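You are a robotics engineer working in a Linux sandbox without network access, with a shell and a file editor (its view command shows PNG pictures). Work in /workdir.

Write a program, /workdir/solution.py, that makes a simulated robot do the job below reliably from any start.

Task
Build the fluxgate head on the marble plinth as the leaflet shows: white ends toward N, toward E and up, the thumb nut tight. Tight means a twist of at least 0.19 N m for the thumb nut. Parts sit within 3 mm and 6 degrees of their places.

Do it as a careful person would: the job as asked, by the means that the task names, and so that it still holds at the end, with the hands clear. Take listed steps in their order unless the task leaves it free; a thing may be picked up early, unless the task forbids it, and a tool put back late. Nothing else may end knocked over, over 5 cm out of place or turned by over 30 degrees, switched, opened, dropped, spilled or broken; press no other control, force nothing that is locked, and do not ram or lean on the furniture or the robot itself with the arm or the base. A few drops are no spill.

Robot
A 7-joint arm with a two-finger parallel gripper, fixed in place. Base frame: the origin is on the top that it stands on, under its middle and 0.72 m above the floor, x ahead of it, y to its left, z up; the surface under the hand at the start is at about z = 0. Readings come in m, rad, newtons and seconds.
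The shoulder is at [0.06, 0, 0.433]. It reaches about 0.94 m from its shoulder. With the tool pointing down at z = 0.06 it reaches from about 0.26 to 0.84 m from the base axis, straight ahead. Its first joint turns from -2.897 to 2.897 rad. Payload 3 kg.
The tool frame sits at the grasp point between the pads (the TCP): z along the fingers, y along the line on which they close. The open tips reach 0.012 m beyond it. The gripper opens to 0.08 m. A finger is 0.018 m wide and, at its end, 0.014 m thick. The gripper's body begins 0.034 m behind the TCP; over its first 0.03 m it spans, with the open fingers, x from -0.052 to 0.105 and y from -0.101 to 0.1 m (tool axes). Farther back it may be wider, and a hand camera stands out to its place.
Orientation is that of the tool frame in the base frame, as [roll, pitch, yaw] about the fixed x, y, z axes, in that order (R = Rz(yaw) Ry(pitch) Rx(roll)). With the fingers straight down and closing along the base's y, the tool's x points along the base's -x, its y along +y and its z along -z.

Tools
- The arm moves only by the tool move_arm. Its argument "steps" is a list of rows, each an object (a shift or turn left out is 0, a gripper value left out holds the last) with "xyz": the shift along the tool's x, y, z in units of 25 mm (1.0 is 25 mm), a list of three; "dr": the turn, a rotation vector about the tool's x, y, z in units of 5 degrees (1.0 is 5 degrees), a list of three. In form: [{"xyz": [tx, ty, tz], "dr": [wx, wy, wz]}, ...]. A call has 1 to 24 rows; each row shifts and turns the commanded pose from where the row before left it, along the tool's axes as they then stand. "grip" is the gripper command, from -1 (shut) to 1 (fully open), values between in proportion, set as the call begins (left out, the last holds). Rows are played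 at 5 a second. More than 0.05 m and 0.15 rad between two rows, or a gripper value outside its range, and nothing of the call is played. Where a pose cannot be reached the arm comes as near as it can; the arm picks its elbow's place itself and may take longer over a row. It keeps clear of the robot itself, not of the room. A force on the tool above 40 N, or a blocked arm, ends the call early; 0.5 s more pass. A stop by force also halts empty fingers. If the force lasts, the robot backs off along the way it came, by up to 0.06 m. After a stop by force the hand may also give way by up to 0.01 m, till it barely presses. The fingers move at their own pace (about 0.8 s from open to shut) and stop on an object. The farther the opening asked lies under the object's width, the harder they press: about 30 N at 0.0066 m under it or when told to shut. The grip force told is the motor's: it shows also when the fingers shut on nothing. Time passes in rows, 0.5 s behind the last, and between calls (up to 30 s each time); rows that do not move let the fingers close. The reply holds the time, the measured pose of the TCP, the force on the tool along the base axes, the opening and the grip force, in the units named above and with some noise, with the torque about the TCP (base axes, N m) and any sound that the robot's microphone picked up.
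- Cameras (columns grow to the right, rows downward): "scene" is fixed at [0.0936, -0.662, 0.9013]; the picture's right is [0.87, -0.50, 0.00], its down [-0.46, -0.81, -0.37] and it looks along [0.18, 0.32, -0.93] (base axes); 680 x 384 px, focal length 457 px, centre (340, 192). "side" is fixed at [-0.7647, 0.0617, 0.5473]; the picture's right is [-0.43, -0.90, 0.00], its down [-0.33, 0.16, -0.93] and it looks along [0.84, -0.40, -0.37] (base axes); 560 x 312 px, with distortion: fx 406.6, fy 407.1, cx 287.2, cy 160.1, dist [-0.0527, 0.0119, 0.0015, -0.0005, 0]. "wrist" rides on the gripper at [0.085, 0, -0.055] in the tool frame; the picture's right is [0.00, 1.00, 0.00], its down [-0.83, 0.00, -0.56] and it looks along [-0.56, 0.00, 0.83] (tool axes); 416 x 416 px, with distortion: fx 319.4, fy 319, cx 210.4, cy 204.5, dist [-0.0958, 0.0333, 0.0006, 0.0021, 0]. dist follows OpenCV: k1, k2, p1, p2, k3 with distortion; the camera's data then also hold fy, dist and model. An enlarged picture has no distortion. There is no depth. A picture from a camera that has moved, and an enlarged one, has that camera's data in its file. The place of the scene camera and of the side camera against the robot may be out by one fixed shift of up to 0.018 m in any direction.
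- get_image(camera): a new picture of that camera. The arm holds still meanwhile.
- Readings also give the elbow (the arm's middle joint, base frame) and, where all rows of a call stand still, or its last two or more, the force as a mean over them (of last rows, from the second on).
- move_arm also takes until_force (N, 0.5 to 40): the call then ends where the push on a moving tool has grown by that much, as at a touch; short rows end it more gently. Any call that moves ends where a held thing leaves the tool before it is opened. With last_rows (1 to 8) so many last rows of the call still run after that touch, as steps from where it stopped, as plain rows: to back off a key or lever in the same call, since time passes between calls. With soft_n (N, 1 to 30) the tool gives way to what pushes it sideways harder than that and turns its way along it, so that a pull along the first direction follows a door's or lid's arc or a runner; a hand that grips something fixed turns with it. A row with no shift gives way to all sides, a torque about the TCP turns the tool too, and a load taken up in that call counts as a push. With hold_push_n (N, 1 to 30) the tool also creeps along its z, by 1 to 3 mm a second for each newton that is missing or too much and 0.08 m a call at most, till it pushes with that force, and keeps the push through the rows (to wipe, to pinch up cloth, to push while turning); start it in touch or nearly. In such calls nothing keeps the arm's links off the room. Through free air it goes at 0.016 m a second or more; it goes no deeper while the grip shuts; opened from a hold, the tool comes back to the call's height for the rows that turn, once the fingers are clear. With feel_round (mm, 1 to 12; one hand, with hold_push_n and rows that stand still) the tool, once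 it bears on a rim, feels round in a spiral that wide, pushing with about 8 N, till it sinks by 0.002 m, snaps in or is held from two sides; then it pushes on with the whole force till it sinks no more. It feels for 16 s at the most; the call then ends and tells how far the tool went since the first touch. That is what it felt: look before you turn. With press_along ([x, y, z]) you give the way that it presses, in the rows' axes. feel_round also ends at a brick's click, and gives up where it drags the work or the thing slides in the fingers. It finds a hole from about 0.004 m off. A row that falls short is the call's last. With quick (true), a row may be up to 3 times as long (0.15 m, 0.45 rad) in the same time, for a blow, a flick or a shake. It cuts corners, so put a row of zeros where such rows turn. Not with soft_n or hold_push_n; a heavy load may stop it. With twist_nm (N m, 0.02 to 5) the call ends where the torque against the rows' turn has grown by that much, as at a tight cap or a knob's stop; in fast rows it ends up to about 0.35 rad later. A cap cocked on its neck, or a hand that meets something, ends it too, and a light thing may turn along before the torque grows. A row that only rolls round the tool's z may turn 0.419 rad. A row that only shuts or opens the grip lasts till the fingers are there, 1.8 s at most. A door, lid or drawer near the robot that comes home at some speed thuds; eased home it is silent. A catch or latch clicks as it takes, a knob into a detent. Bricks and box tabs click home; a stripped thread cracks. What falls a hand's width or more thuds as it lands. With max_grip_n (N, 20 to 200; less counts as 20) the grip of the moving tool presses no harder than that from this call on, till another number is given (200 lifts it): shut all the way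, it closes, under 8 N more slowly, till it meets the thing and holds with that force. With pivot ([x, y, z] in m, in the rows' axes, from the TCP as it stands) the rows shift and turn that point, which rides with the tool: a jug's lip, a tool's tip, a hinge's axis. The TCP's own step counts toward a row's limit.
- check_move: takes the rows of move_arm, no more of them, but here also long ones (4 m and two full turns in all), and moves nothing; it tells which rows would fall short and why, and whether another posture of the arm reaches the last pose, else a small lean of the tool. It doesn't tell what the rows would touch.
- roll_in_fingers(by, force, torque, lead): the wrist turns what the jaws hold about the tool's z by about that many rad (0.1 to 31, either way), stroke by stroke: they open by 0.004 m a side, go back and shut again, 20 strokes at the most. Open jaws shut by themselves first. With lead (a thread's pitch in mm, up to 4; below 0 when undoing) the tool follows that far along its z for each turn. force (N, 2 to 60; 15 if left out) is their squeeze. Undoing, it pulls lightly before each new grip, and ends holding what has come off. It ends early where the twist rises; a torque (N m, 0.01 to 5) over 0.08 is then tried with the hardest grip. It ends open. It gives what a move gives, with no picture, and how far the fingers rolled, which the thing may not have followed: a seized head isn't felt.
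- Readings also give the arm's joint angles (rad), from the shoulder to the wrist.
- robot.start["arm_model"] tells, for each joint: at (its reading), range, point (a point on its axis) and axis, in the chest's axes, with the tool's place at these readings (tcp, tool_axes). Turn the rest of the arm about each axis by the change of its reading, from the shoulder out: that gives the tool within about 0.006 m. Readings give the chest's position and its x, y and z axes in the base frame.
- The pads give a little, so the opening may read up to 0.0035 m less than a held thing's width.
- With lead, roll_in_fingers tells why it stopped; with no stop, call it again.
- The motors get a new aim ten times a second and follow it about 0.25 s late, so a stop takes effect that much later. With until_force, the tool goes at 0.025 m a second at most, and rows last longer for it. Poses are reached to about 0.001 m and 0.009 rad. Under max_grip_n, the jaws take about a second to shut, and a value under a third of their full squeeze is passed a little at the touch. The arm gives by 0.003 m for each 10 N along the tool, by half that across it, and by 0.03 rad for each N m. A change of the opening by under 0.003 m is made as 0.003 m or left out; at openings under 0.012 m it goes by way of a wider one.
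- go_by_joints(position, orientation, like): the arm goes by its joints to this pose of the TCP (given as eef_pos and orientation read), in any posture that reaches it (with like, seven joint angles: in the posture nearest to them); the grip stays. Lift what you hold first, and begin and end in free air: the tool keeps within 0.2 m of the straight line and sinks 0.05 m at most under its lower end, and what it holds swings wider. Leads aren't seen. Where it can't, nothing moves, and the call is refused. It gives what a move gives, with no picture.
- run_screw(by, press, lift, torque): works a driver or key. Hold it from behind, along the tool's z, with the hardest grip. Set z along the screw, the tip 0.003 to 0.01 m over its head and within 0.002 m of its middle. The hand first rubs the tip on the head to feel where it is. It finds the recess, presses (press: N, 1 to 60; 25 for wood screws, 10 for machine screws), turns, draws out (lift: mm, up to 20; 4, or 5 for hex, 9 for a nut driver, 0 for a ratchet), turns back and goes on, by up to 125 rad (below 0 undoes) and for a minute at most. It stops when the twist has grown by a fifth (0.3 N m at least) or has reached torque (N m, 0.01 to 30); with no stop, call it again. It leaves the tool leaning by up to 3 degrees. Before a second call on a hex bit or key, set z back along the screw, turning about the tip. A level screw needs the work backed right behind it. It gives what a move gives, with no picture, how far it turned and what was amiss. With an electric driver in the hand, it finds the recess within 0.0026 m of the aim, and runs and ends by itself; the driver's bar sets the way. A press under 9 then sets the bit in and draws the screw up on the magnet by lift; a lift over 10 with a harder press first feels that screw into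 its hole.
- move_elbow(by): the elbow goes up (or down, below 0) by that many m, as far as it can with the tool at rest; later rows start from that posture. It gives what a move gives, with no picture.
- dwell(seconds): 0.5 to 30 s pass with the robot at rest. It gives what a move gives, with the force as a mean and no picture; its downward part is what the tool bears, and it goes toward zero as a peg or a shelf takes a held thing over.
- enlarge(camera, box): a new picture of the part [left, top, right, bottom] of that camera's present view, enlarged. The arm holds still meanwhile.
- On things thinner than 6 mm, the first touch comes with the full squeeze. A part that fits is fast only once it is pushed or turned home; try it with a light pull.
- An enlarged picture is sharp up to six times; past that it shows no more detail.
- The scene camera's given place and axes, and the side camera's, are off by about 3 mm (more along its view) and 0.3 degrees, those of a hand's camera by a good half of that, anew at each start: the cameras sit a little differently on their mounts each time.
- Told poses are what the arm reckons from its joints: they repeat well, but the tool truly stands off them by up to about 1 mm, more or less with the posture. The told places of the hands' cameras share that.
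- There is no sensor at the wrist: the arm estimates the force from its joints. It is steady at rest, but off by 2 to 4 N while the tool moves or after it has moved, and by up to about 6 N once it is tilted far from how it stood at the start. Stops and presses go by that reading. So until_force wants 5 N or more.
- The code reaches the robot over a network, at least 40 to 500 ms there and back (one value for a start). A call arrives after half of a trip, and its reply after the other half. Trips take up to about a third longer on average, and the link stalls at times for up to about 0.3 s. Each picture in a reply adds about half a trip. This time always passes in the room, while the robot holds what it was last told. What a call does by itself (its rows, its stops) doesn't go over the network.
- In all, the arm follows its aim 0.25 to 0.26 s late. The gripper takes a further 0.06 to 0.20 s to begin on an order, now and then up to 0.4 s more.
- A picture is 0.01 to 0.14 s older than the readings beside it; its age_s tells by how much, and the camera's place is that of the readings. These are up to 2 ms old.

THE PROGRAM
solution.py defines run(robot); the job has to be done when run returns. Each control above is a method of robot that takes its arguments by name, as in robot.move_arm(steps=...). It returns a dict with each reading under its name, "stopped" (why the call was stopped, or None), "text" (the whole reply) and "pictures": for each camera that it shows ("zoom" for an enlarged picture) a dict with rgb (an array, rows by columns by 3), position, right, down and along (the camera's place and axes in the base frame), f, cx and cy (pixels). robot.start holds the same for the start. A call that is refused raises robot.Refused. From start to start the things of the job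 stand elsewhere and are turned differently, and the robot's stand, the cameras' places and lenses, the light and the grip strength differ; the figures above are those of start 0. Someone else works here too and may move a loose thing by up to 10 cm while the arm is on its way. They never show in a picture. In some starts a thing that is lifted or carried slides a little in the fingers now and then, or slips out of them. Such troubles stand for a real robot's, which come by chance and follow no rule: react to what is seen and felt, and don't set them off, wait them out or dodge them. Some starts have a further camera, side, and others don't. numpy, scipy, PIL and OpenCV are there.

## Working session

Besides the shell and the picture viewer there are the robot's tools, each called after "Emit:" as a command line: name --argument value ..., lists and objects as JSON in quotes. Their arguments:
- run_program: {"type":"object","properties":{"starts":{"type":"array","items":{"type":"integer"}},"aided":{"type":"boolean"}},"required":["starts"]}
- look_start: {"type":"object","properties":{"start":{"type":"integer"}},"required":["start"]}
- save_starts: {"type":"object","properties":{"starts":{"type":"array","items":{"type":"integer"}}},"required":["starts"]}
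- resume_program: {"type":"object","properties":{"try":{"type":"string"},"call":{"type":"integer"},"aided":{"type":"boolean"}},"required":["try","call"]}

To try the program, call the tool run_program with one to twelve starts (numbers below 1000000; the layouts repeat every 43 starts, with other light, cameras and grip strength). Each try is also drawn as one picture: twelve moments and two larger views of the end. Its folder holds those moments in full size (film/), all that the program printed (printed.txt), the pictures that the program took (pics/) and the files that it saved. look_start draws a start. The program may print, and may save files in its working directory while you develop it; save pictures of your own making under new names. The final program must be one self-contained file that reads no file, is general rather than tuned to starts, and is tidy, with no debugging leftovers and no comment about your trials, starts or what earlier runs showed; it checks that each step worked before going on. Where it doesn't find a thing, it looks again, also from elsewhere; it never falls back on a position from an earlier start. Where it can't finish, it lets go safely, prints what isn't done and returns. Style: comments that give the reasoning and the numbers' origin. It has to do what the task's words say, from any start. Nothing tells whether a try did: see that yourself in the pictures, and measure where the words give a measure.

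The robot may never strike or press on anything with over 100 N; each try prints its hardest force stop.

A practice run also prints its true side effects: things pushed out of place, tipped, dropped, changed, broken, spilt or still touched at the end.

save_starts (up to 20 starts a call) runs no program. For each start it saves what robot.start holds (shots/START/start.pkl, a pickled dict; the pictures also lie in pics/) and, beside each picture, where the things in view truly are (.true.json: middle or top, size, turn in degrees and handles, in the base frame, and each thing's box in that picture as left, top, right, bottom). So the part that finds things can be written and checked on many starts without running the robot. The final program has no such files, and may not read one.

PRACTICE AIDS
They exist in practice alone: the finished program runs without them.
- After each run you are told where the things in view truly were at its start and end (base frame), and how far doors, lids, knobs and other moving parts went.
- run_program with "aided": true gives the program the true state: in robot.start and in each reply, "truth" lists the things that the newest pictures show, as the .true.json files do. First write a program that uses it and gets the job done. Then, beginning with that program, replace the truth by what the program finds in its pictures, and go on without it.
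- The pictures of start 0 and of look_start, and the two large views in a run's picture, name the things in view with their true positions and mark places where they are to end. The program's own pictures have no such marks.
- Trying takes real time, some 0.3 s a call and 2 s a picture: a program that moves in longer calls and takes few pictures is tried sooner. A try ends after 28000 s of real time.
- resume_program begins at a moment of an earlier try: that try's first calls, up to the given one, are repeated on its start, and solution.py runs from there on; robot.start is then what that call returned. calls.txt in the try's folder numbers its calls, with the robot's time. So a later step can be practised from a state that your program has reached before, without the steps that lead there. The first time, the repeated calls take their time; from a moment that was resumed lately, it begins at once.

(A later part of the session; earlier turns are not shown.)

View /workdir/runs/001_start0/pics/001_zoom.png

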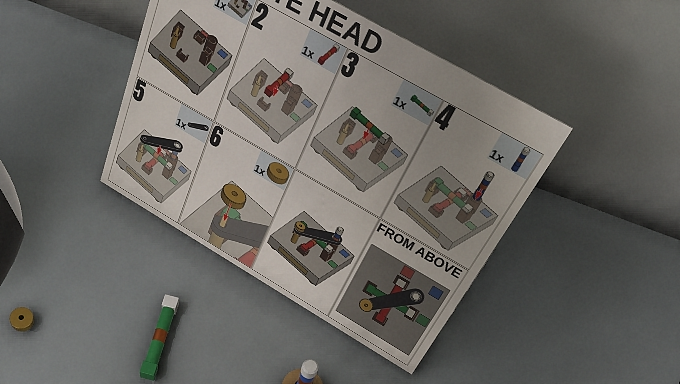

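View /workdir/runs/001_start0/pics/002_zoom.png

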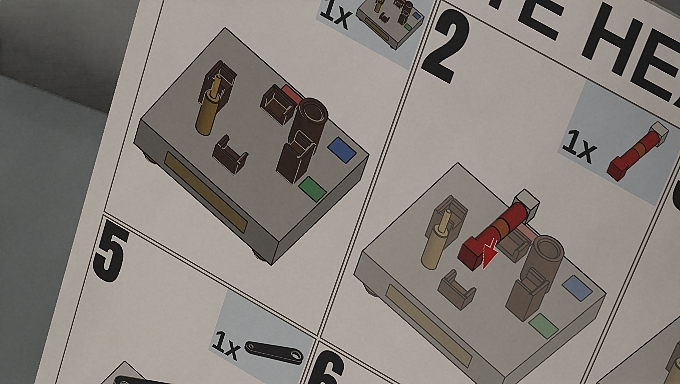

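View /workdir/runs/001_start0/pics/004_zoom.png

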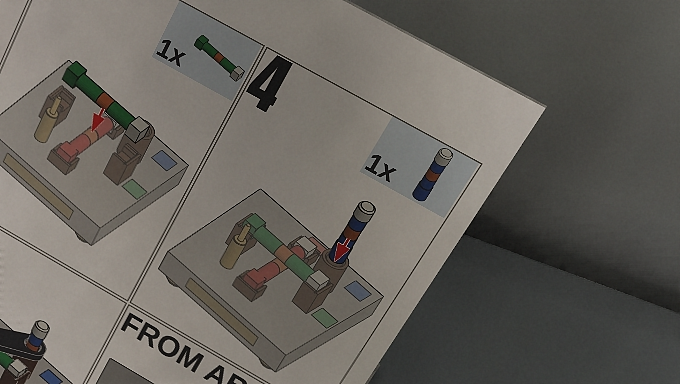

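View /workdir/runs/001_start0/pics/005_zoom.png

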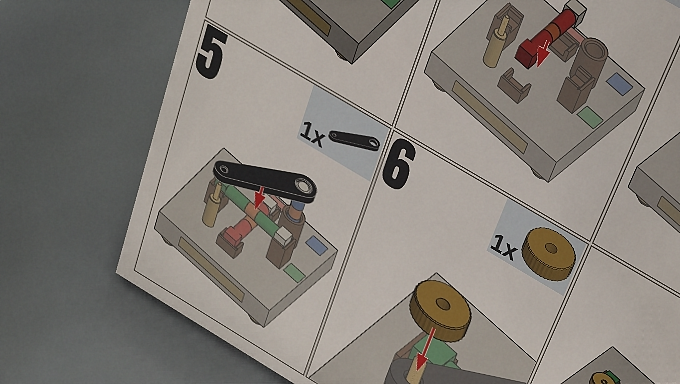

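View /workdir/runs/001_start0/pics/007_zoom.png

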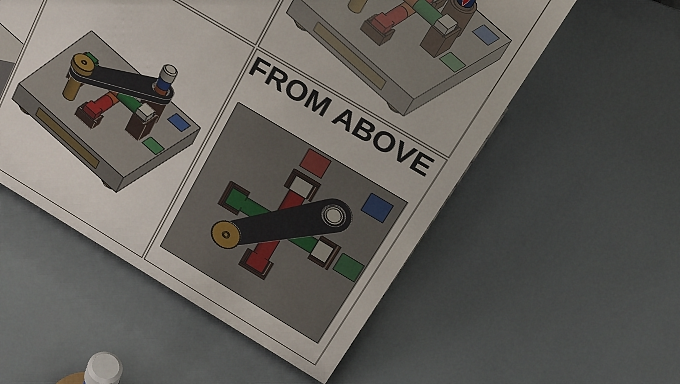

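View /workdir/runs/001_start0/pics/008_zoom.png

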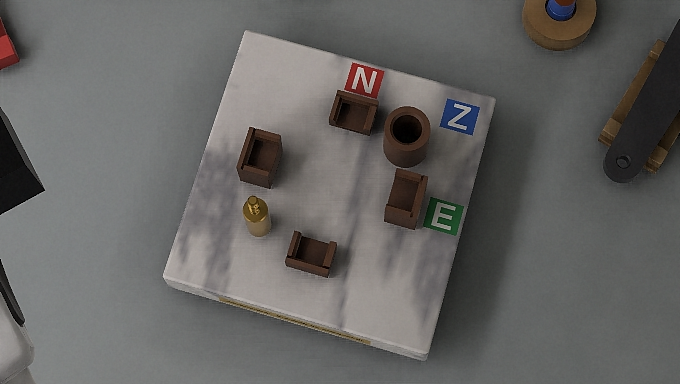

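View /workdir/runs/001_start0/pics/009_zoom.png

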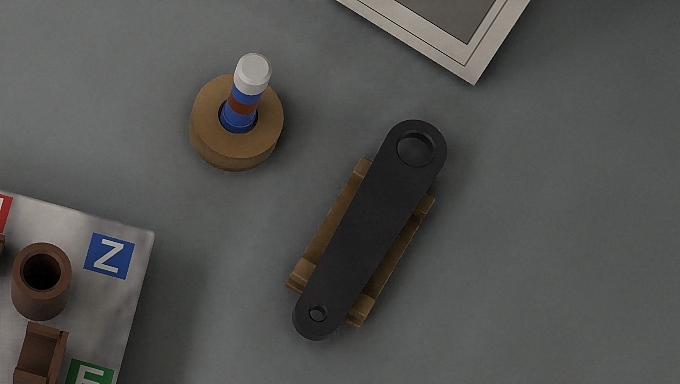

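View /workdir/runs/001_start0/pics/010_zoom.png

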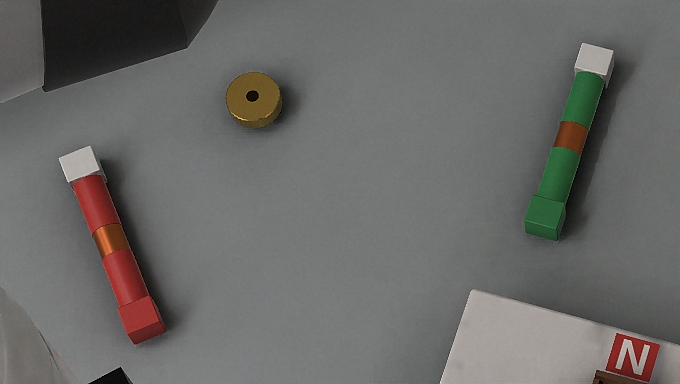

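View /workdir/runs/001_start0/film.png

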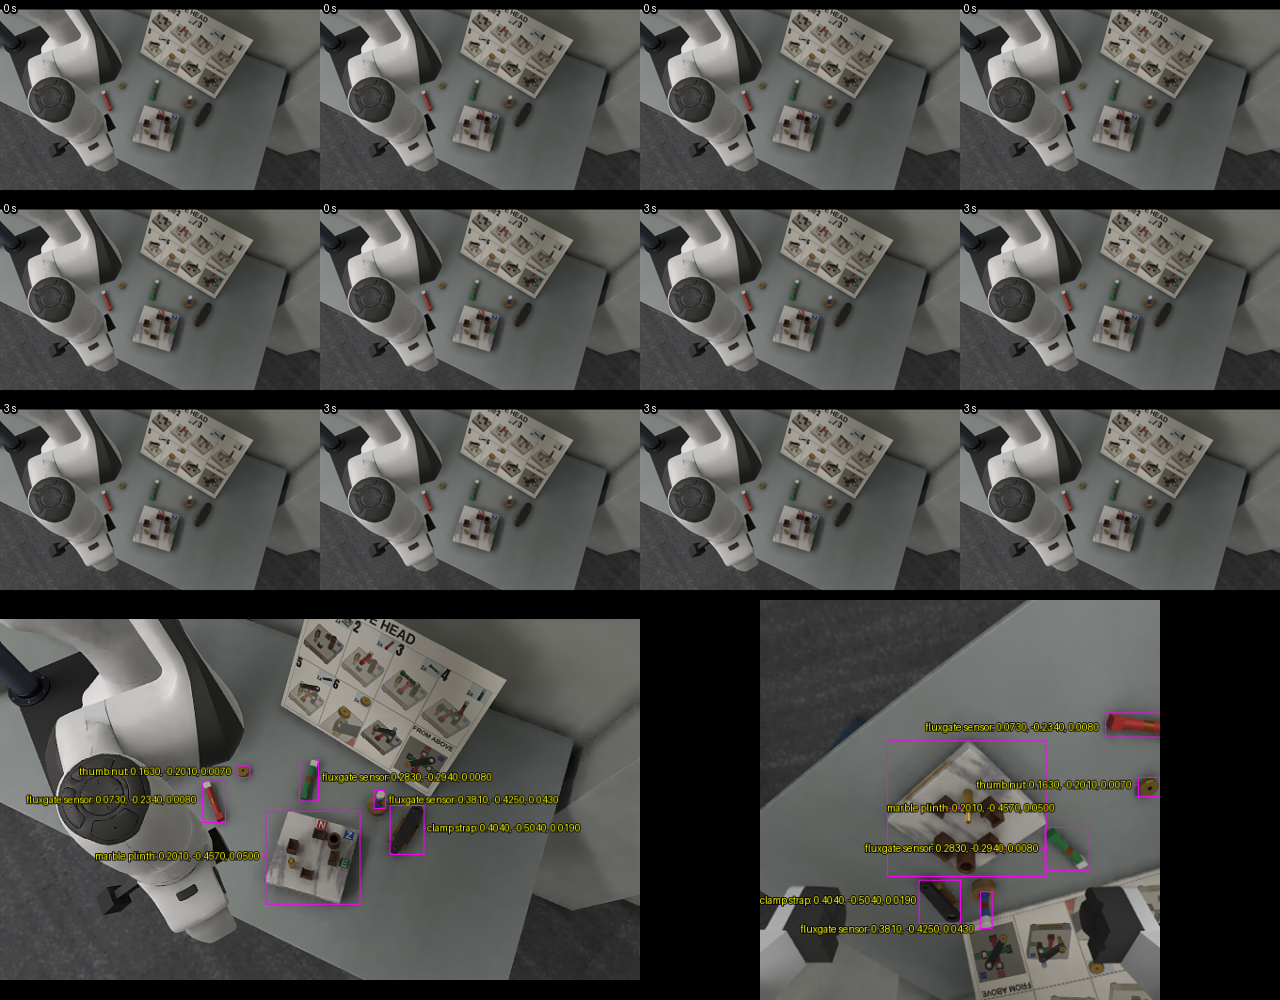

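```bash
cd /workdir; cat > sheet.py <<'E'
import pickle,numpy as np,json,sys
from PIL import Image,ImageDraw
def sheet(ims,cols,out,scale=1):
    w=max(i.shape[1] for i in ims);h=max(i.shape[0] for i in ims)
    rows=(len(ims)+cols-1)//cols
    S=Image.new('RGB',(w*cols,h*rows))
    for k,i in enumerate(ims): S.paste(Image.fromarray(i),((k%cols)*w,(k//cols)*h))
    if scale!=1: S=S.resize((int(S.width*scale),int(S.height*scale)),Image.LANCZOS)
    S.save(out)
if __name__=='__main__':
  S=[pickle.load(open(f'shots/{i}/start.pkl','rb')) for i in range(20)]
  sheet([s['pictures']['scene']['rgb'] for s in S[:9]],3,'pics/s_a.png')
  sheet([s['pictures']['scene']['rgb'] for s in S[9:18]],3,'pics/s_b.png')
  sheet([s['pictures']['wrist']['rgb'] for s in S],5,'pics/w_a.png',0.9)
  for i,s in enumerate(S):
    print(i,s['eef_pos'],s['orientation'],s['joint angles'],list(s['pictures']))
    for c,p in s['pictures'].items():
        if c!='side':print('   ',c,p['rgb'].shape,p['position'],p['along'],p['f'],p.get('dist'))
    T=json.load(open(f'shots/{i}/pics/000_scene.true.json'))['things']
    print('    ',' | '.join(f"{t['name'][:9]} {t['centre']} {t['size']} {t['yaw']}" for t in T))
E
python3 sheet.py
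```

```text
0 [0.0213, -0.4628, 0.3142] [-3.141, 0.0, 3.14] [-1.63, -0.07, -0.024, 2.487, -0.002, 0.724, -1.651] ['scene', 'wrist', 'side']
    scene (384, 680, 3) [ 0.0936 -0.662   0.9013] [ 0.1835  0.3188 -0.9299] 457.4 None
    wrist (416, 416, 3) [-0.0644 -0.4637  0.369 ] [ 0.5624 -0.0015 -0.8268] 319.4 [-0.0958  0.0333  0.0006  0.0021  0.    ]
     marble pl [0.201, -0.457, 0.05] [0.156, 0.156, 0.099] -46.0 | fluxgate  [0.073, -0.234, 0.008] [0.096, 0.016, 0.016] 84.0 | fluxgate  [0.283, -0.294, 0.008] [0.096, 0.016, 0.016] 44.0 | fluxgate  [0.381, -0.425, 0.043] [0.016, 0.016, 0.076] -34.0 | clamp str [0.404, -0.504, 0.019] [0.122, 0.03, 0.009] 27.0 | thumb nut [0.163, -0.201, 0.007] [0.026, 0.026, 0.013] 93.0
1 [0.3466, 0.3881, 0.3161] [3.14, 0.0, 3.141] [0.932, -0.024, 0.002, 2.428, 0.0, 0.738, 0.934] ['scene', 'wrist', 'side']
    scene (384, 680, 3) [ 0.5158 -0.1546  0.9816] [ 0.1317  0.2751 -0.9524] 415.4 None
    wrist (416, 416, 3) [0.2612 0.387  0.3708] [ 0.5616  0.0018 -0.8273] 319.4 [-0.0958  0.0333  0.0006  0.0021  0.    ]
     marble pl [0.643, 0.069, 0.05] [0.156, 0.156, 0.099] -176.0 | fluxgate  [0.602, 0.222, 0.008] [0.096, 0.016, 0.016] -54.0 | fluxgate  [0.503, 0.055, 0.008] [0.096, 0.016, 0.016] -103.0 | fluxgate  [0.682, 0.271, 0.043] [0.016, 0.016, 0.076] 3.0 | clamp str [0.793, 0.248, 0.019] [0.122, 0.03, 0.009] 56.0 | thumb nut [0.807, 0.12, 0.007] [0.026, 0.026, 0.013] -95.0 | leaflet [0.651, 0.465, 0.133] [0.42, 0.193, 0.265] 3.0
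2 [0.4162, -0.2493, 0.3546] [3.141, 0.0, -3.14] [0.25, -0.351, -0.859, 2.531, -0.346, 0.874, -0.351] ['scene', 'wrist', 'side']
    scene (384, 680, 3) [-0.0068 -0.463   0.9798] [ 0.2367  0.0895 -0.9675] 374.2 None
    wrist (416, 416, 3) [ 0.3305 -0.2504  0.4092] [ 0.5619  0.0024 -0.8272] 319.4 [-0.0958  0.0333  0.0006  0.0021  0.    ]
     marble pl [0.215, -0.353, 0.05] [0.156, 0.156, 0.099] -123.0 | fluxgate  [0.034, -0.207, 0.008] [0.096, 0.016, 0.016] -33.0 | fluxgate  [0.116, -0.442, 0.008] [0.096, 0.016, 0.016] 153.0 | fluxgate  [0.374, -0.436, 0.043] [0.016, 0.016, 0.076] -36.0 | clamp str [0.464, -0.459, 0.019] [0.122, 0.03, 0.009] 29.0 | thumb nut [0.4, -0.316, 0.007] [0.026, 0.026, 0.013] -133.0 | leaflet [0.376, -0.114, 0.133] [0.42, 0.193, 0.265] -44.0 | sensor bl [0.374, -0.436, 0.01] [0.044, 0.044, 0.02] -36.0 | strap res [0.462, -0.46, 0.007] [0.076, 0.04, 0.014] 29.0
3 [0.5446, 0.0128, 0.334] [-3.141, 0.001, 3.141] [0.112, -0.052, -0.086, 2.405, -0.005, 0.787, 0.03] ['scene', 'wrist', 'side']
    scene (384, 680, 3) [ 0.7044 -0.1796  1.0099] [-0.0983  0.1889 -0.9771] 509.1 None
    wrist (416, 416, 3) [0.4588 0.0116 0.3884] [ 0.5641  0.0021 -0.8257] 319.4 [-0.0958  0.0333  0.0006  0.0021  0.    ]
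     marble pl [0.585, -0.056, 0.05] [0.156, 0.156, 0.099] -18.0 | fluxgate  [0.498, 0.152, 0.008] [0.096, 0.016, 0.016] 52.0 | fluxgate  [0.339, 0.109, 0.008] [0.096, 0.016, 0.016] -60.0 | fluxgate  [0.768, 0.179, 0.043] [0.016, 0.016, 0.076] -6.0 | clamp str [0.894, 0.077, 0.019] [0.122, 0.03, 0.009] 108.0 | thumb nut [0.632, 0.126, 0.007] [0.026, 0.026, 0.013] 68.0 | sensor bl [0.768, 0.179, 0.01] [0.044, 0.044, 0.02] -6.0
4 [0.011, -0.4127, 0.335] [-3.141, 0.0, 3.14] [-1.679, -0.253, -0.009, 2.623, -0.003, 0.773, -1.684] ['scene', 'wrist', 'side']
    scene (384, 680, 3) [ 0.2367 -0.4187  0.9673] [ 0.063   0.1733 -0.9828] 422.0 None
    wrist (416, 416, 3) [-0.0745 -0.4135  0.3897] [ 0.5632 -0.0009 -0.8263] 319.4 [-0.0958  0.0333  0.0006  0.0021  0.    ]
     marble pl [0.284, -0.299, 0.05] [0.156, 0.156, 0.099] 137.0 | fluxgate  [0.213, -0.122, 0.008] [0.096, 0.016, 0.016] -168.0 | fluxgate  [0.093, -0.215, 0.008] [0.096, 0.016, 0.016] 101.0 | fluxgate  [0.382, -0.388, 0.043] [0.016, 0.016, 0.076] -75.0 | clamp str [0.496, -0.26, 0.019] [0.122, 0.03, 0.009] 64.0 | thumb nut [0.301, -0.137, 0.007] [0.026, 0.026, 0.013] -94.0
5 [0.466, 0.3103, 0.3403] [3.142, -0.002, 3.14] [0.644, 0.009, 0.009, 2.311, 0.002, 0.822, 0.654] ['scene', 'wrist', 'side']
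    scene (384, 680, 3) [0.6656 0.383  0.9743] [-0.338   0.1783 -0.9241] 445.1 None
    wrist (416, 416, 3) [0.3804 0.3092 0.3948] [ 0.562  -0.0017 -0.8271] 319.4 [-0.0958  0.0333  0.0006  0.0021  0.    ]
     marble pl [0.438, 0.507, 0.05] [0.156, 0.156, 0.099] 151.0 | fluxgate  [0.264, 0.394, 0.008] [0.096, 0.016, 0.016] 142.0 | fluxgate  [0.139, 0.475, 0.008] [0.096, 0.016, 0.016] 166.0 | fluxgate  [0.269, 0.567, 0.043] [0.016, 0.016, 0.076] 39.0 | clamp str [0.414, 0.739, 0.019] [0.122, 0.03, 0.009] 111.0 | thumb nut [0.293, 0.465, 0.007] [0.026, 0.026, 0.013] 0.0
6 [0.4263, 0.2318, 0.3603] [-3.141, 0.0, -3.14] [0.534, -0.246, 0.03, 2.541, 0.01, 0.846, 0.557] ['scene', 'wrist', 'side']
    scene (384, 680, 3) [ 0.1963 -0.2319  0.9407] [ 0.3359  0.1151 -0.9348] 527.5 None
    wrist (416, 416, 3) [0.3406 0.2309 0.4146] [ 5.612e-01  3.000e-04 -8.277e-01] 319.4 [-0.0958  0.0333  0.0006  0.0021  0.    ]
     marble pl [0.467, -0.044, 0.05] [0.156, 0.156, 0.099] 1.0 | fluxgate  [0.33, -0.184, 0.008] [0.096, 0.016, 0.016] 151.0 | fluxgate  [0.275, -0.03, 0.008] [0.096, 0.016, 0.016] 43.0 | fluxgate  [0.603, 0.097, 0.043] [0.016, 0.016, 0.076] 7.0 | clamp str [0.659, -0.16, 0.019] [0.122, 0.03, 0.009] 67.0 | thumb nut [0.586, 0.029, 0.007] [0.026, 0.026, 0.013] -36.0 | leaflet [0.485, 0.246, 0.133] [0.42, 0.193, 0.265] -1.0 | sensor bl [0.603, 0.097, 0.01] [0.044, 0.044, 0.02] 7.0
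7 [0.1715, -0.465, 0.3379] [-3.14, 0.002, -3.14] [-1.314, -0.077, -0.021, 2.424, -0.002, 0.794, -1.337] ['scene', 'wrist', 'side']
    scene (384, 680, 3) [ 0.5099 -0.5371  1.0037] [-0.2061  0.2072 -0.9563] 470.2 None
    wrist (416, 416, 3) [ 0.0858 -0.4661  0.3924] [ 0.5642 -0.0018 -0.8256] 319.4 [-0.0958  0.0333  0.0006  0.0021  0.    ]
     marble pl [0.349, -0.37, 0.05] [0.156, 0.156, 0.099] -177.0 | fluxgate  [0.3, -0.211, 0.008] [0.096, 0.016, 0.016] 174.0 | fluxgate  [0.192, -0.349, 0.008] [0.096, 0.016, 0.016] -150.0 | fluxgate  [0.54, -0.217, 0.043] [0.016, 0.016, 0.076] 1.0 | clamp str [0.638, -0.267, 0.019] [0.122, 0.03, 0.009] 100.0 | thumb nut [0.229, -0.141, 0.007] [0.026, 0.026, 0.013] -179.0
8 [0.0377, 0.3849, 0.26] [3.141, 0.0, -3.14] [0.988, -0.192, 0.684, 2.763, 0.236, 0.539, 1.459] ['scene', 'wrist', 'side']
    scene (384, 680, 3) [0.4307 0.0714 0.9606] [-0.0788  0.2802 -0.9567] 363.5 None
    wrist (416, 416, 3) [-0.0478  0.3838  0.3147] [ 0.5635  0.0016 -0.8262] 319.4 [-0.0958  0.0333  0.0006  0.0021  0.    ]
     marble pl [0.204, 0.352, 0.05] [0.156, 0.156, 0.099] -81.0 | fluxgate  [0.336, 0.156, 0.008] [0.096, 0.016, 0.016] -10.0 | fluxgate  [0.287, 0.107, 0.008] [0.096, 0.016, 0.016] -22.0 | fluxgate  [0.296, 0.499, 0.043] [0.016, 0.016, 0.076] 89.0 | clamp str [0.36, 0.565, 0.019] [0.122, 0.03, 0.009] 163.0 | thumb nut [0.251, 0.577, 0.007] [0.026, 0.026, 0.013] 90.0 | leaflet [-0.012, 0.536, 0.133] [0.42, 0.193, 0.265] 68.0 | sensor bl [0.296, 0.499, 0.01] [0.044, 0.044, 0.02] 89.0 | strap res [0.362, 0.564, 0.007] [0.076, 0.04, 0.014] 163.0
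9 [-0.0494, -0.5561, 0.2669] [3.141, 0.0, -3.14] [-1.765, 0.283, -0.002, 2.155, 0.0, 0.703, -1.768] ['scene', 'wrist', 'side']
    scene (384, 680, 3) [ 0.307  -0.6406  0.9481] [-0.0173  0.3101 -0.9505] 413.4 None
    wrist (416, 416, 3) [-0.1349 -0.557   0.3216] [ 5.625e-01  3.000e-04 -8.267e-01] 319.4 [-0.0958  0.0333  0.0006  0.0021  0.    ]
     marble pl [0.27, -0.275, 0.05] [0.156, 0.156, 0.099] -123.0 | fluxgate  [0.131, -0.178, 0.008] [0.096, 0.016, 0.016] -36.0 | fluxgate  [0.011, -0.238, 0.008] [0.096, 0.016, 0.016] -125.0 | fluxgate  [0.461, -0.321, 0.043] [0.016, 0.016, 0.076] -39.0 | clamp str [0.374, -0.491, 0.019] [0.122, 0.03, 0.009] 44.0 | thumb nut [0.248, -0.11, 0.007] [0.026, 0.026, 0.013] 87.0
10 [0.4649, -0.1385, 0.3463] [-3.142, 0.0, 3.141] [0.131, -0.265, -0.464, 2.571, -0.161, 0.815, -0.209] ['scene', 'wrist', 'side']
    scene (384, 680, 3) [ 0.1207 -0.4726  0.9511] [ 0.2194  0.1538 -0.9635] 373.2 None
    wrist (416, 416, 3) [ 0.3793 -0.1395  0.4008] [ 5.620e-01  7.000e-04 -8.272e-01] 319.4 [-0.0958  0.0333  0.0006  0.0021  0.    ]
     marble pl [0.29, -0.297, 0.05] [0.156, 0.156, 0.099] -46.0 | fluxgate  [0.201, -0.098, 0.008] [0.096, 0.016, 0.016] -162.0 | fluxgate  [0.141, -0.254, 0.008] [0.096, 0.016, 0.016] -123.0 | fluxgate  [0.459, -0.299, 0.043] [0.016, 0.016, 0.076] -16.0 | clamp str [0.572, -0.33, 0.019] [0.122, 0.03, 0.009] 46.0 | thumb nut [0.407, -0.395, 0.007] [0.026, 0.026, 0.013] 94.0 | leaflet [0.452, -0.04, 0.133] [0.42, 0.193, 0.265] -33.0 | sensor bl [0.459, -0.299, 0.01] [0.044, 0.044, 0.02] -16.0 | strap res [0.571, -0.331, 0.007] [0.076, 0.04, 0.014] 46.0
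11 [0.451, 0.1781, 0.2976] [3.142, -0.002, -3.142] [0.379, -0.131, 0.051, 2.609, 0.01, 0.663, 0.419] ['scene', 'wrist', 'side']
    scene (384, 680, 3) [ 0.7897 -0.2995  1.2832] [-0.1972  0.2674 -0.9432] 527.5 None
    wrist (416, 416, 3) [0.3657 0.177  0.3524] [ 5.604e-01 -8.000e-04 -8.282e-01] 319.4 [-0.0958  0.0333  0.0006  0.0021  0.    ]
     marble pl [0.569, 0.142, 0.05] [0.156, 0.156, 0.099] -82.0 | fluxgate  [0.499, -0.037, 0.008] [0.096, 0.016, 0.016] -171.0 | fluxgate  [0.355, 0.0, 0.008] [0.096, 0.016, 0.016] -67.0 | fluxgate  [0.765, 0.06, 0.043] [0.016, 0.016, 0.076] 25.0 | clamp str [0.82, 0.187, 0.019] [0.122, 0.03, 0.009] 60.0 | thumb nut [0.632, -0.072, 0.007] [0.026, 0.026, 0.013] 0.0 | leaflet [0.522, 0.373, 0.133] [0.42, 0.193, 0.265] 1.0 | sensor bl [0.765, 0.06, 0.01] [0.044, 0.044, 0.02] 25.0
12 [0.4463, 0.3382, 0.3178] [-3.142, 0.0, 3.14] [0.717, 0.054, 0.002, 2.321, 0.0, 0.766, 0.721] ['scene', 'wrist', 'side']
    scene (384, 680, 3) [0.4238 0.2204 1.3828] [ 0.0504  0.0488 -0.9975] 527.5 None
    wrist (416, 416, 3) [0.3607 0.3373 0.3723] [ 5.631e-01  4.000e-04 -8.265e-01] 319.4 [-0.0958  0.0333  0.0006  0.0021  0.    ]
     marble pl [0.376, 0.406, 0.05] [0.156, 0.156, 0.099] -77.0 | fluxgate  [0.236, 0.329, 0.008] [0.096, 0.016, 0.016] 158.0 | fluxgate  [0.329, 0.148, 0.008] [0.096, 0.016, 0.016] -158.0 | fluxgate  [0.536, 0.477, 0.043] [0.016, 0.016, 0.076] 43.0 | clamp str [0.652, 0.455, 0.019] [0.122, 0.03, 0.009] 146.0 | thumb nut [0.595, 0.596, 0.007] [0.026, 0.026, 0.013] 162.0 | sensor bl [0.536, 0.477, 0.01] [0.044, 0.044, 0.02] 43.0 | strap res [0.654, 0.454, 0.007] [0.076, 0.04, 0.014] 146.0 | leaflet [0.185, 0.549, 0.133] [0.42, 0.193, 0.265] 34.0
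13 [0.3098, -0.3099, 0.3021] [3.142, 0.0, -3.141] [-0.894, -0.232, 0.002, 2.707, 0.0, 0.667, -0.892] ['scene', 'wrist', 'side']
    scene (384, 680, 3) [ 0.1361 -0.7786  0.9858] [ 0.0484  0.4185 -0.9069] 509.1 None
    wrist (416, 416, 3) [ 0.2243 -0.3108  0.3565] [ 5.630e-01  5.000e-04 -8.265e-01] 319.4 [-0.0958  0.0333  0.0006  0.0021  0.    ]
     marble pl [0.224, -0.444, 0.05] [0.156, 0.156, 0.099] 88.0 | fluxgate  [0.391, -0.333, 0.008] [0.096, 0.016, 0.016] 116.0 | fluxgate  [0.041, -0.333, 0.008] [0.096, 0.016, 0.016] -98.0 | fluxgate  [0.352, -0.539, 0.043] [0.016, 0.016, 0.076] -45.0 | clamp str [0.483, -0.55, 0.019] [0.122, 0.03, 0.009] 13.0 | thumb nut [0.388, -0.625, 0.007] [0.026, 0.026, 0.013] -74.0 | leaflet [0.45, -0.168, 0.133] [0.42, 0.193, 0.265] -55.0 | sensor bl [0.352, -0.539, 0.01] [0.044, 0.044, 0.02] -45.0 | strap res [0.481, -0.55, 0.007] [0.076, 0.04, 0.014] 13.0
14 [0.5148, 0.2199, 0.3495] [-3.142, 0.0, 3.14] [0.435, -0.021, 0.016, 2.321, 0.002, 0.841, 0.45] ['scene', 'wrist', 'side']
    scene (384, 680, 3) [0.7033 0.3554 0.8779] [-0.3184  0.0776 -0.9448] 436.3 None
    wrist (416, 416, 3) [0.4291 0.219  0.4039] [ 5.628e-01  7.000e-04 -8.266e-01] 319.4 [-0.0958  0.0333  0.0006  0.0021  0.    ]
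     marble pl [0.336, 0.408, 0.05] [0.156, 0.156, 0.099] -39.0 | fluxgate  [0.457, 0.205, 0.008] [0.096, 0.016, 0.016] -99.0 | fluxgate  [0.226, 0.283, 0.008] [0.096, 0.016, 0.016] -100.0 | fluxgate  [0.51, 0.398, 0.043] [0.016, 0.016, 0.076] 16.0 | clamp str [0.55, 0.545, 0.019] [0.122, 0.03, 0.009] 153.0 | thumb nut [0.457, 0.305, 0.007] [0.026, 0.026, 0.013] 130.0 | sensor bl [0.51, 0.398, 0.01] [0.044, 0.044, 0.02] 16.0
15 [0.4358, 0.2133, 0.3218] [3.141, 0.0, 3.141] [0.478, -0.176, 0.04, 2.585, 0.01, 0.733, 0.51] ['scene', 'wrist', 'side']
    scene (384, 680, 3) [ 0.474  -0.1143  0.9838] [ 0.0587  0.1566 -0.9859] 409.9 None
    wrist (416, 416, 3) [0.3504 0.2122 0.3765] [ 5.628e-01 -1.000e-04 -8.267e-01] 319.4 [-0.0958  0.0333  0.0006  0.0021  0.    ]
     marble pl [0.458, 0.008, 0.05] [0.156, 0.156, 0.099] -142.0 | fluxgate  [0.512, 0.152, 0.008] [0.096, 0.016, 0.016] 169.0 | fluxgate  [0.342, 0.249, 0.008] [0.096, 0.016, 0.016] 176.0 | fluxgate  [0.614, 0.134, 0.043] [0.016, 0.016, 0.076] -18.0 | clamp str [0.751, 0.17, 0.019] [0.122, 0.03, 0.009] 111.0 | thumb nut [0.469, 0.214, 0.007] [0.026, 0.026, 0.013] -84.0 | leaflet [0.505, 0.415, 0.133] [0.42, 0.193, 0.265] -5.0 | sensor bl [0.614, 0.134, 0.01] [0.044, 0.044, 0.02] -18.0 | strap res [0.751, 0.168, 0.007] [0.076, 0.04, 0.014] 111.0
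16 [-0.0955, -0.4363, 0.308] [3.14, 0.002, 3.14] [-1.901, -0.059, -0.012, 2.494, 0.0, 0.71, -1.911] ['scene', 'wrist', 'side']
    scene (384, 680, 3) [-0.0018 -0.7118  1.0004] [ 0.1695  0.2109 -0.9627] 421.4 None
    wrist (416, 416, 3) [-0.1811 -0.437   0.3624] [ 0.5627  0.0014 -0.8266] 319.4 [-0.0958  0.0333  0.0006  0.0021  0.    ]
     marble pl [0.19, -0.449, 0.05] [0.156, 0.156, 0.099] 130.0 | fluxgate  [-0.021, -0.369, 0.008] [0.096, 0.016, 0.016] 166.0 | fluxgate  [0.077, -0.305, 0.008] [0.096, 0.016, 0.016] 63.0 | fluxgate  [0.293, -0.547, 0.043] [0.016, 0.016, 0.076] -71.0 | clamp str [0.181, -0.651, 0.019] [0.122, 0.03, 0.009] 12.0 | thumb nut [0.392, -0.621, 0.007] [0.026, 0.026, 0.013] 16.0
17 [0.2073, -0.325, 0.3614] [-3.141, 0.0, 3.141] [-1.147, -0.501, 0.002, 2.765, 0.002, 0.88, -1.145] ['scene', 'wrist', 'side']
    scene (384, 680, 3) [ 0.2471 -0.6221  0.9725] [-0.0242  0.348  -0.9372] 527.5 None
    wrist (416, 416, 3) [ 0.1218 -0.326   0.416 ] [ 5.627e-01  3.000e-04 -8.267e-01] 319.4 [-0.0958  0.0333  0.0006  0.0021  0.    ]
     marble pl [0.244, -0.273, 0.05] [0.156, 0.156, 0.099] -77.0 | fluxgate  [0.016, -0.248, 0.008] [0.096, 0.016, 0.016] 78.0 | fluxgate  [0.131, -0.372, 0.008] [0.096, 0.016, 0.016] -38.0 | fluxgate  [0.363, -0.413, 0.043] [0.016, 0.016, 0.076] -34.0 | clamp str [0.437, -0.34, 0.019] [0.122, 0.03, 0.009] 43.0 | thumb nut [0.299, -0.46, 0.007] [0.026, 0.026, 0.013] 125.0 | sensor bl [0.363, -0.413, 0.01] [0.044, 0.044, 0.02] -34.0 | strap res [0.435, -0.341, 0.007] [0.076, 0.04, 0.014] 43.0 | leaflet [0.48, -0.105, 0.133] [0.42, 0.193, 0.265] -38.0
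18 [0.4318, -0.0092, 0.3264] [-3.141, 0.0, 3.141] [-0.017, -0.375, -0.007, 2.763, -0.003, 0.754, -0.023] ['scene', 'wrist', 'side']
    scene (384, 680, 3) [0.6371 0.1689 1.0452] [-0.14    0.0095 -0.9901] 384.1 None
    wrist (416, 416, 3) [ 0.3462 -0.0102  0.3813] [ 5.621e-01  2.000e-04 -8.271e-01] 319.4 [-0.0958  0.0333  0.0006  0.0021  0.    ]
     marble pl [0.533, 0.069, 0.05] [0.156, 0.156, 0.099] 3.0 | fluxgate  [0.368, 0.124, 0.008] [0.096, 0.016, 0.016] -94.0 | fluxgate  [0.461, 0.237, 0.008] [0.096, 0.016, 0.016] -143.0 | fluxgate  [0.644, 0.224, 0.043] [0.016, 0.016, 0.076] -21.0 | clamp str [0.753, 0.236, 0.019] [0.122, 0.03, 0.009] 77.0 | thumb nut [0.26, 0.11, 0.007] [0.026, 0.026, 0.013] -177.0 | sensor bl [0.644, 0.224, 0.01] [0.044, 0.044, 0.02] -21.0
19 [0.3311, -0.2388, 0.3442] [3.141, 0.0, -3.142] [-0.719, -0.45, -0.003, 2.773, -0.002, 0.82, -0.721] ['scene', 'wrist', 'side']
    scene (384, 680, 3) [ 0.0255 -0.5783  1.3397] [ 0.2034  0.1565 -0.9665] 527.5 None
    wrist (416, 416, 3) [ 0.2455 -0.2398  0.399 ] [ 0.5614  0.001  -0.8275] 319.4 [-0.0958  0.0333  0.0006  0.0021  0.    ]
     marble pl [0.359, -0.261, 0.05] [0.156, 0.156, 0.099] -33.0 | fluxgate  [0.22, -0.47, 0.008] [0.096, 0.016, 0.016] -16.0 | fluxgate  [0.207, -0.396, 0.008] [0.096, 0.016, 0.016] 153.0 | fluxgate  [0.481, -0.365, 0.043] [0.016, 0.016, 0.076] -9.0 | clamp str [0.573, -0.401, 0.019] [0.122, 0.03, 0.009] 34.0 | thumb nut [0.49, -0.473, 0.007] [0.026, 0.026, 0.013] 130.0 | leaflet [0.402, -0.027, 0.133] [0.42, 0.193, 0.265] -29.0 | sensor bl [0.481, -0.365, 0.01] [0.044, 0.044, 0.02] -9.0 | strap res [0.572, -0.402, 0.007] [0.076, 0.04, 0.014] 34.0
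```

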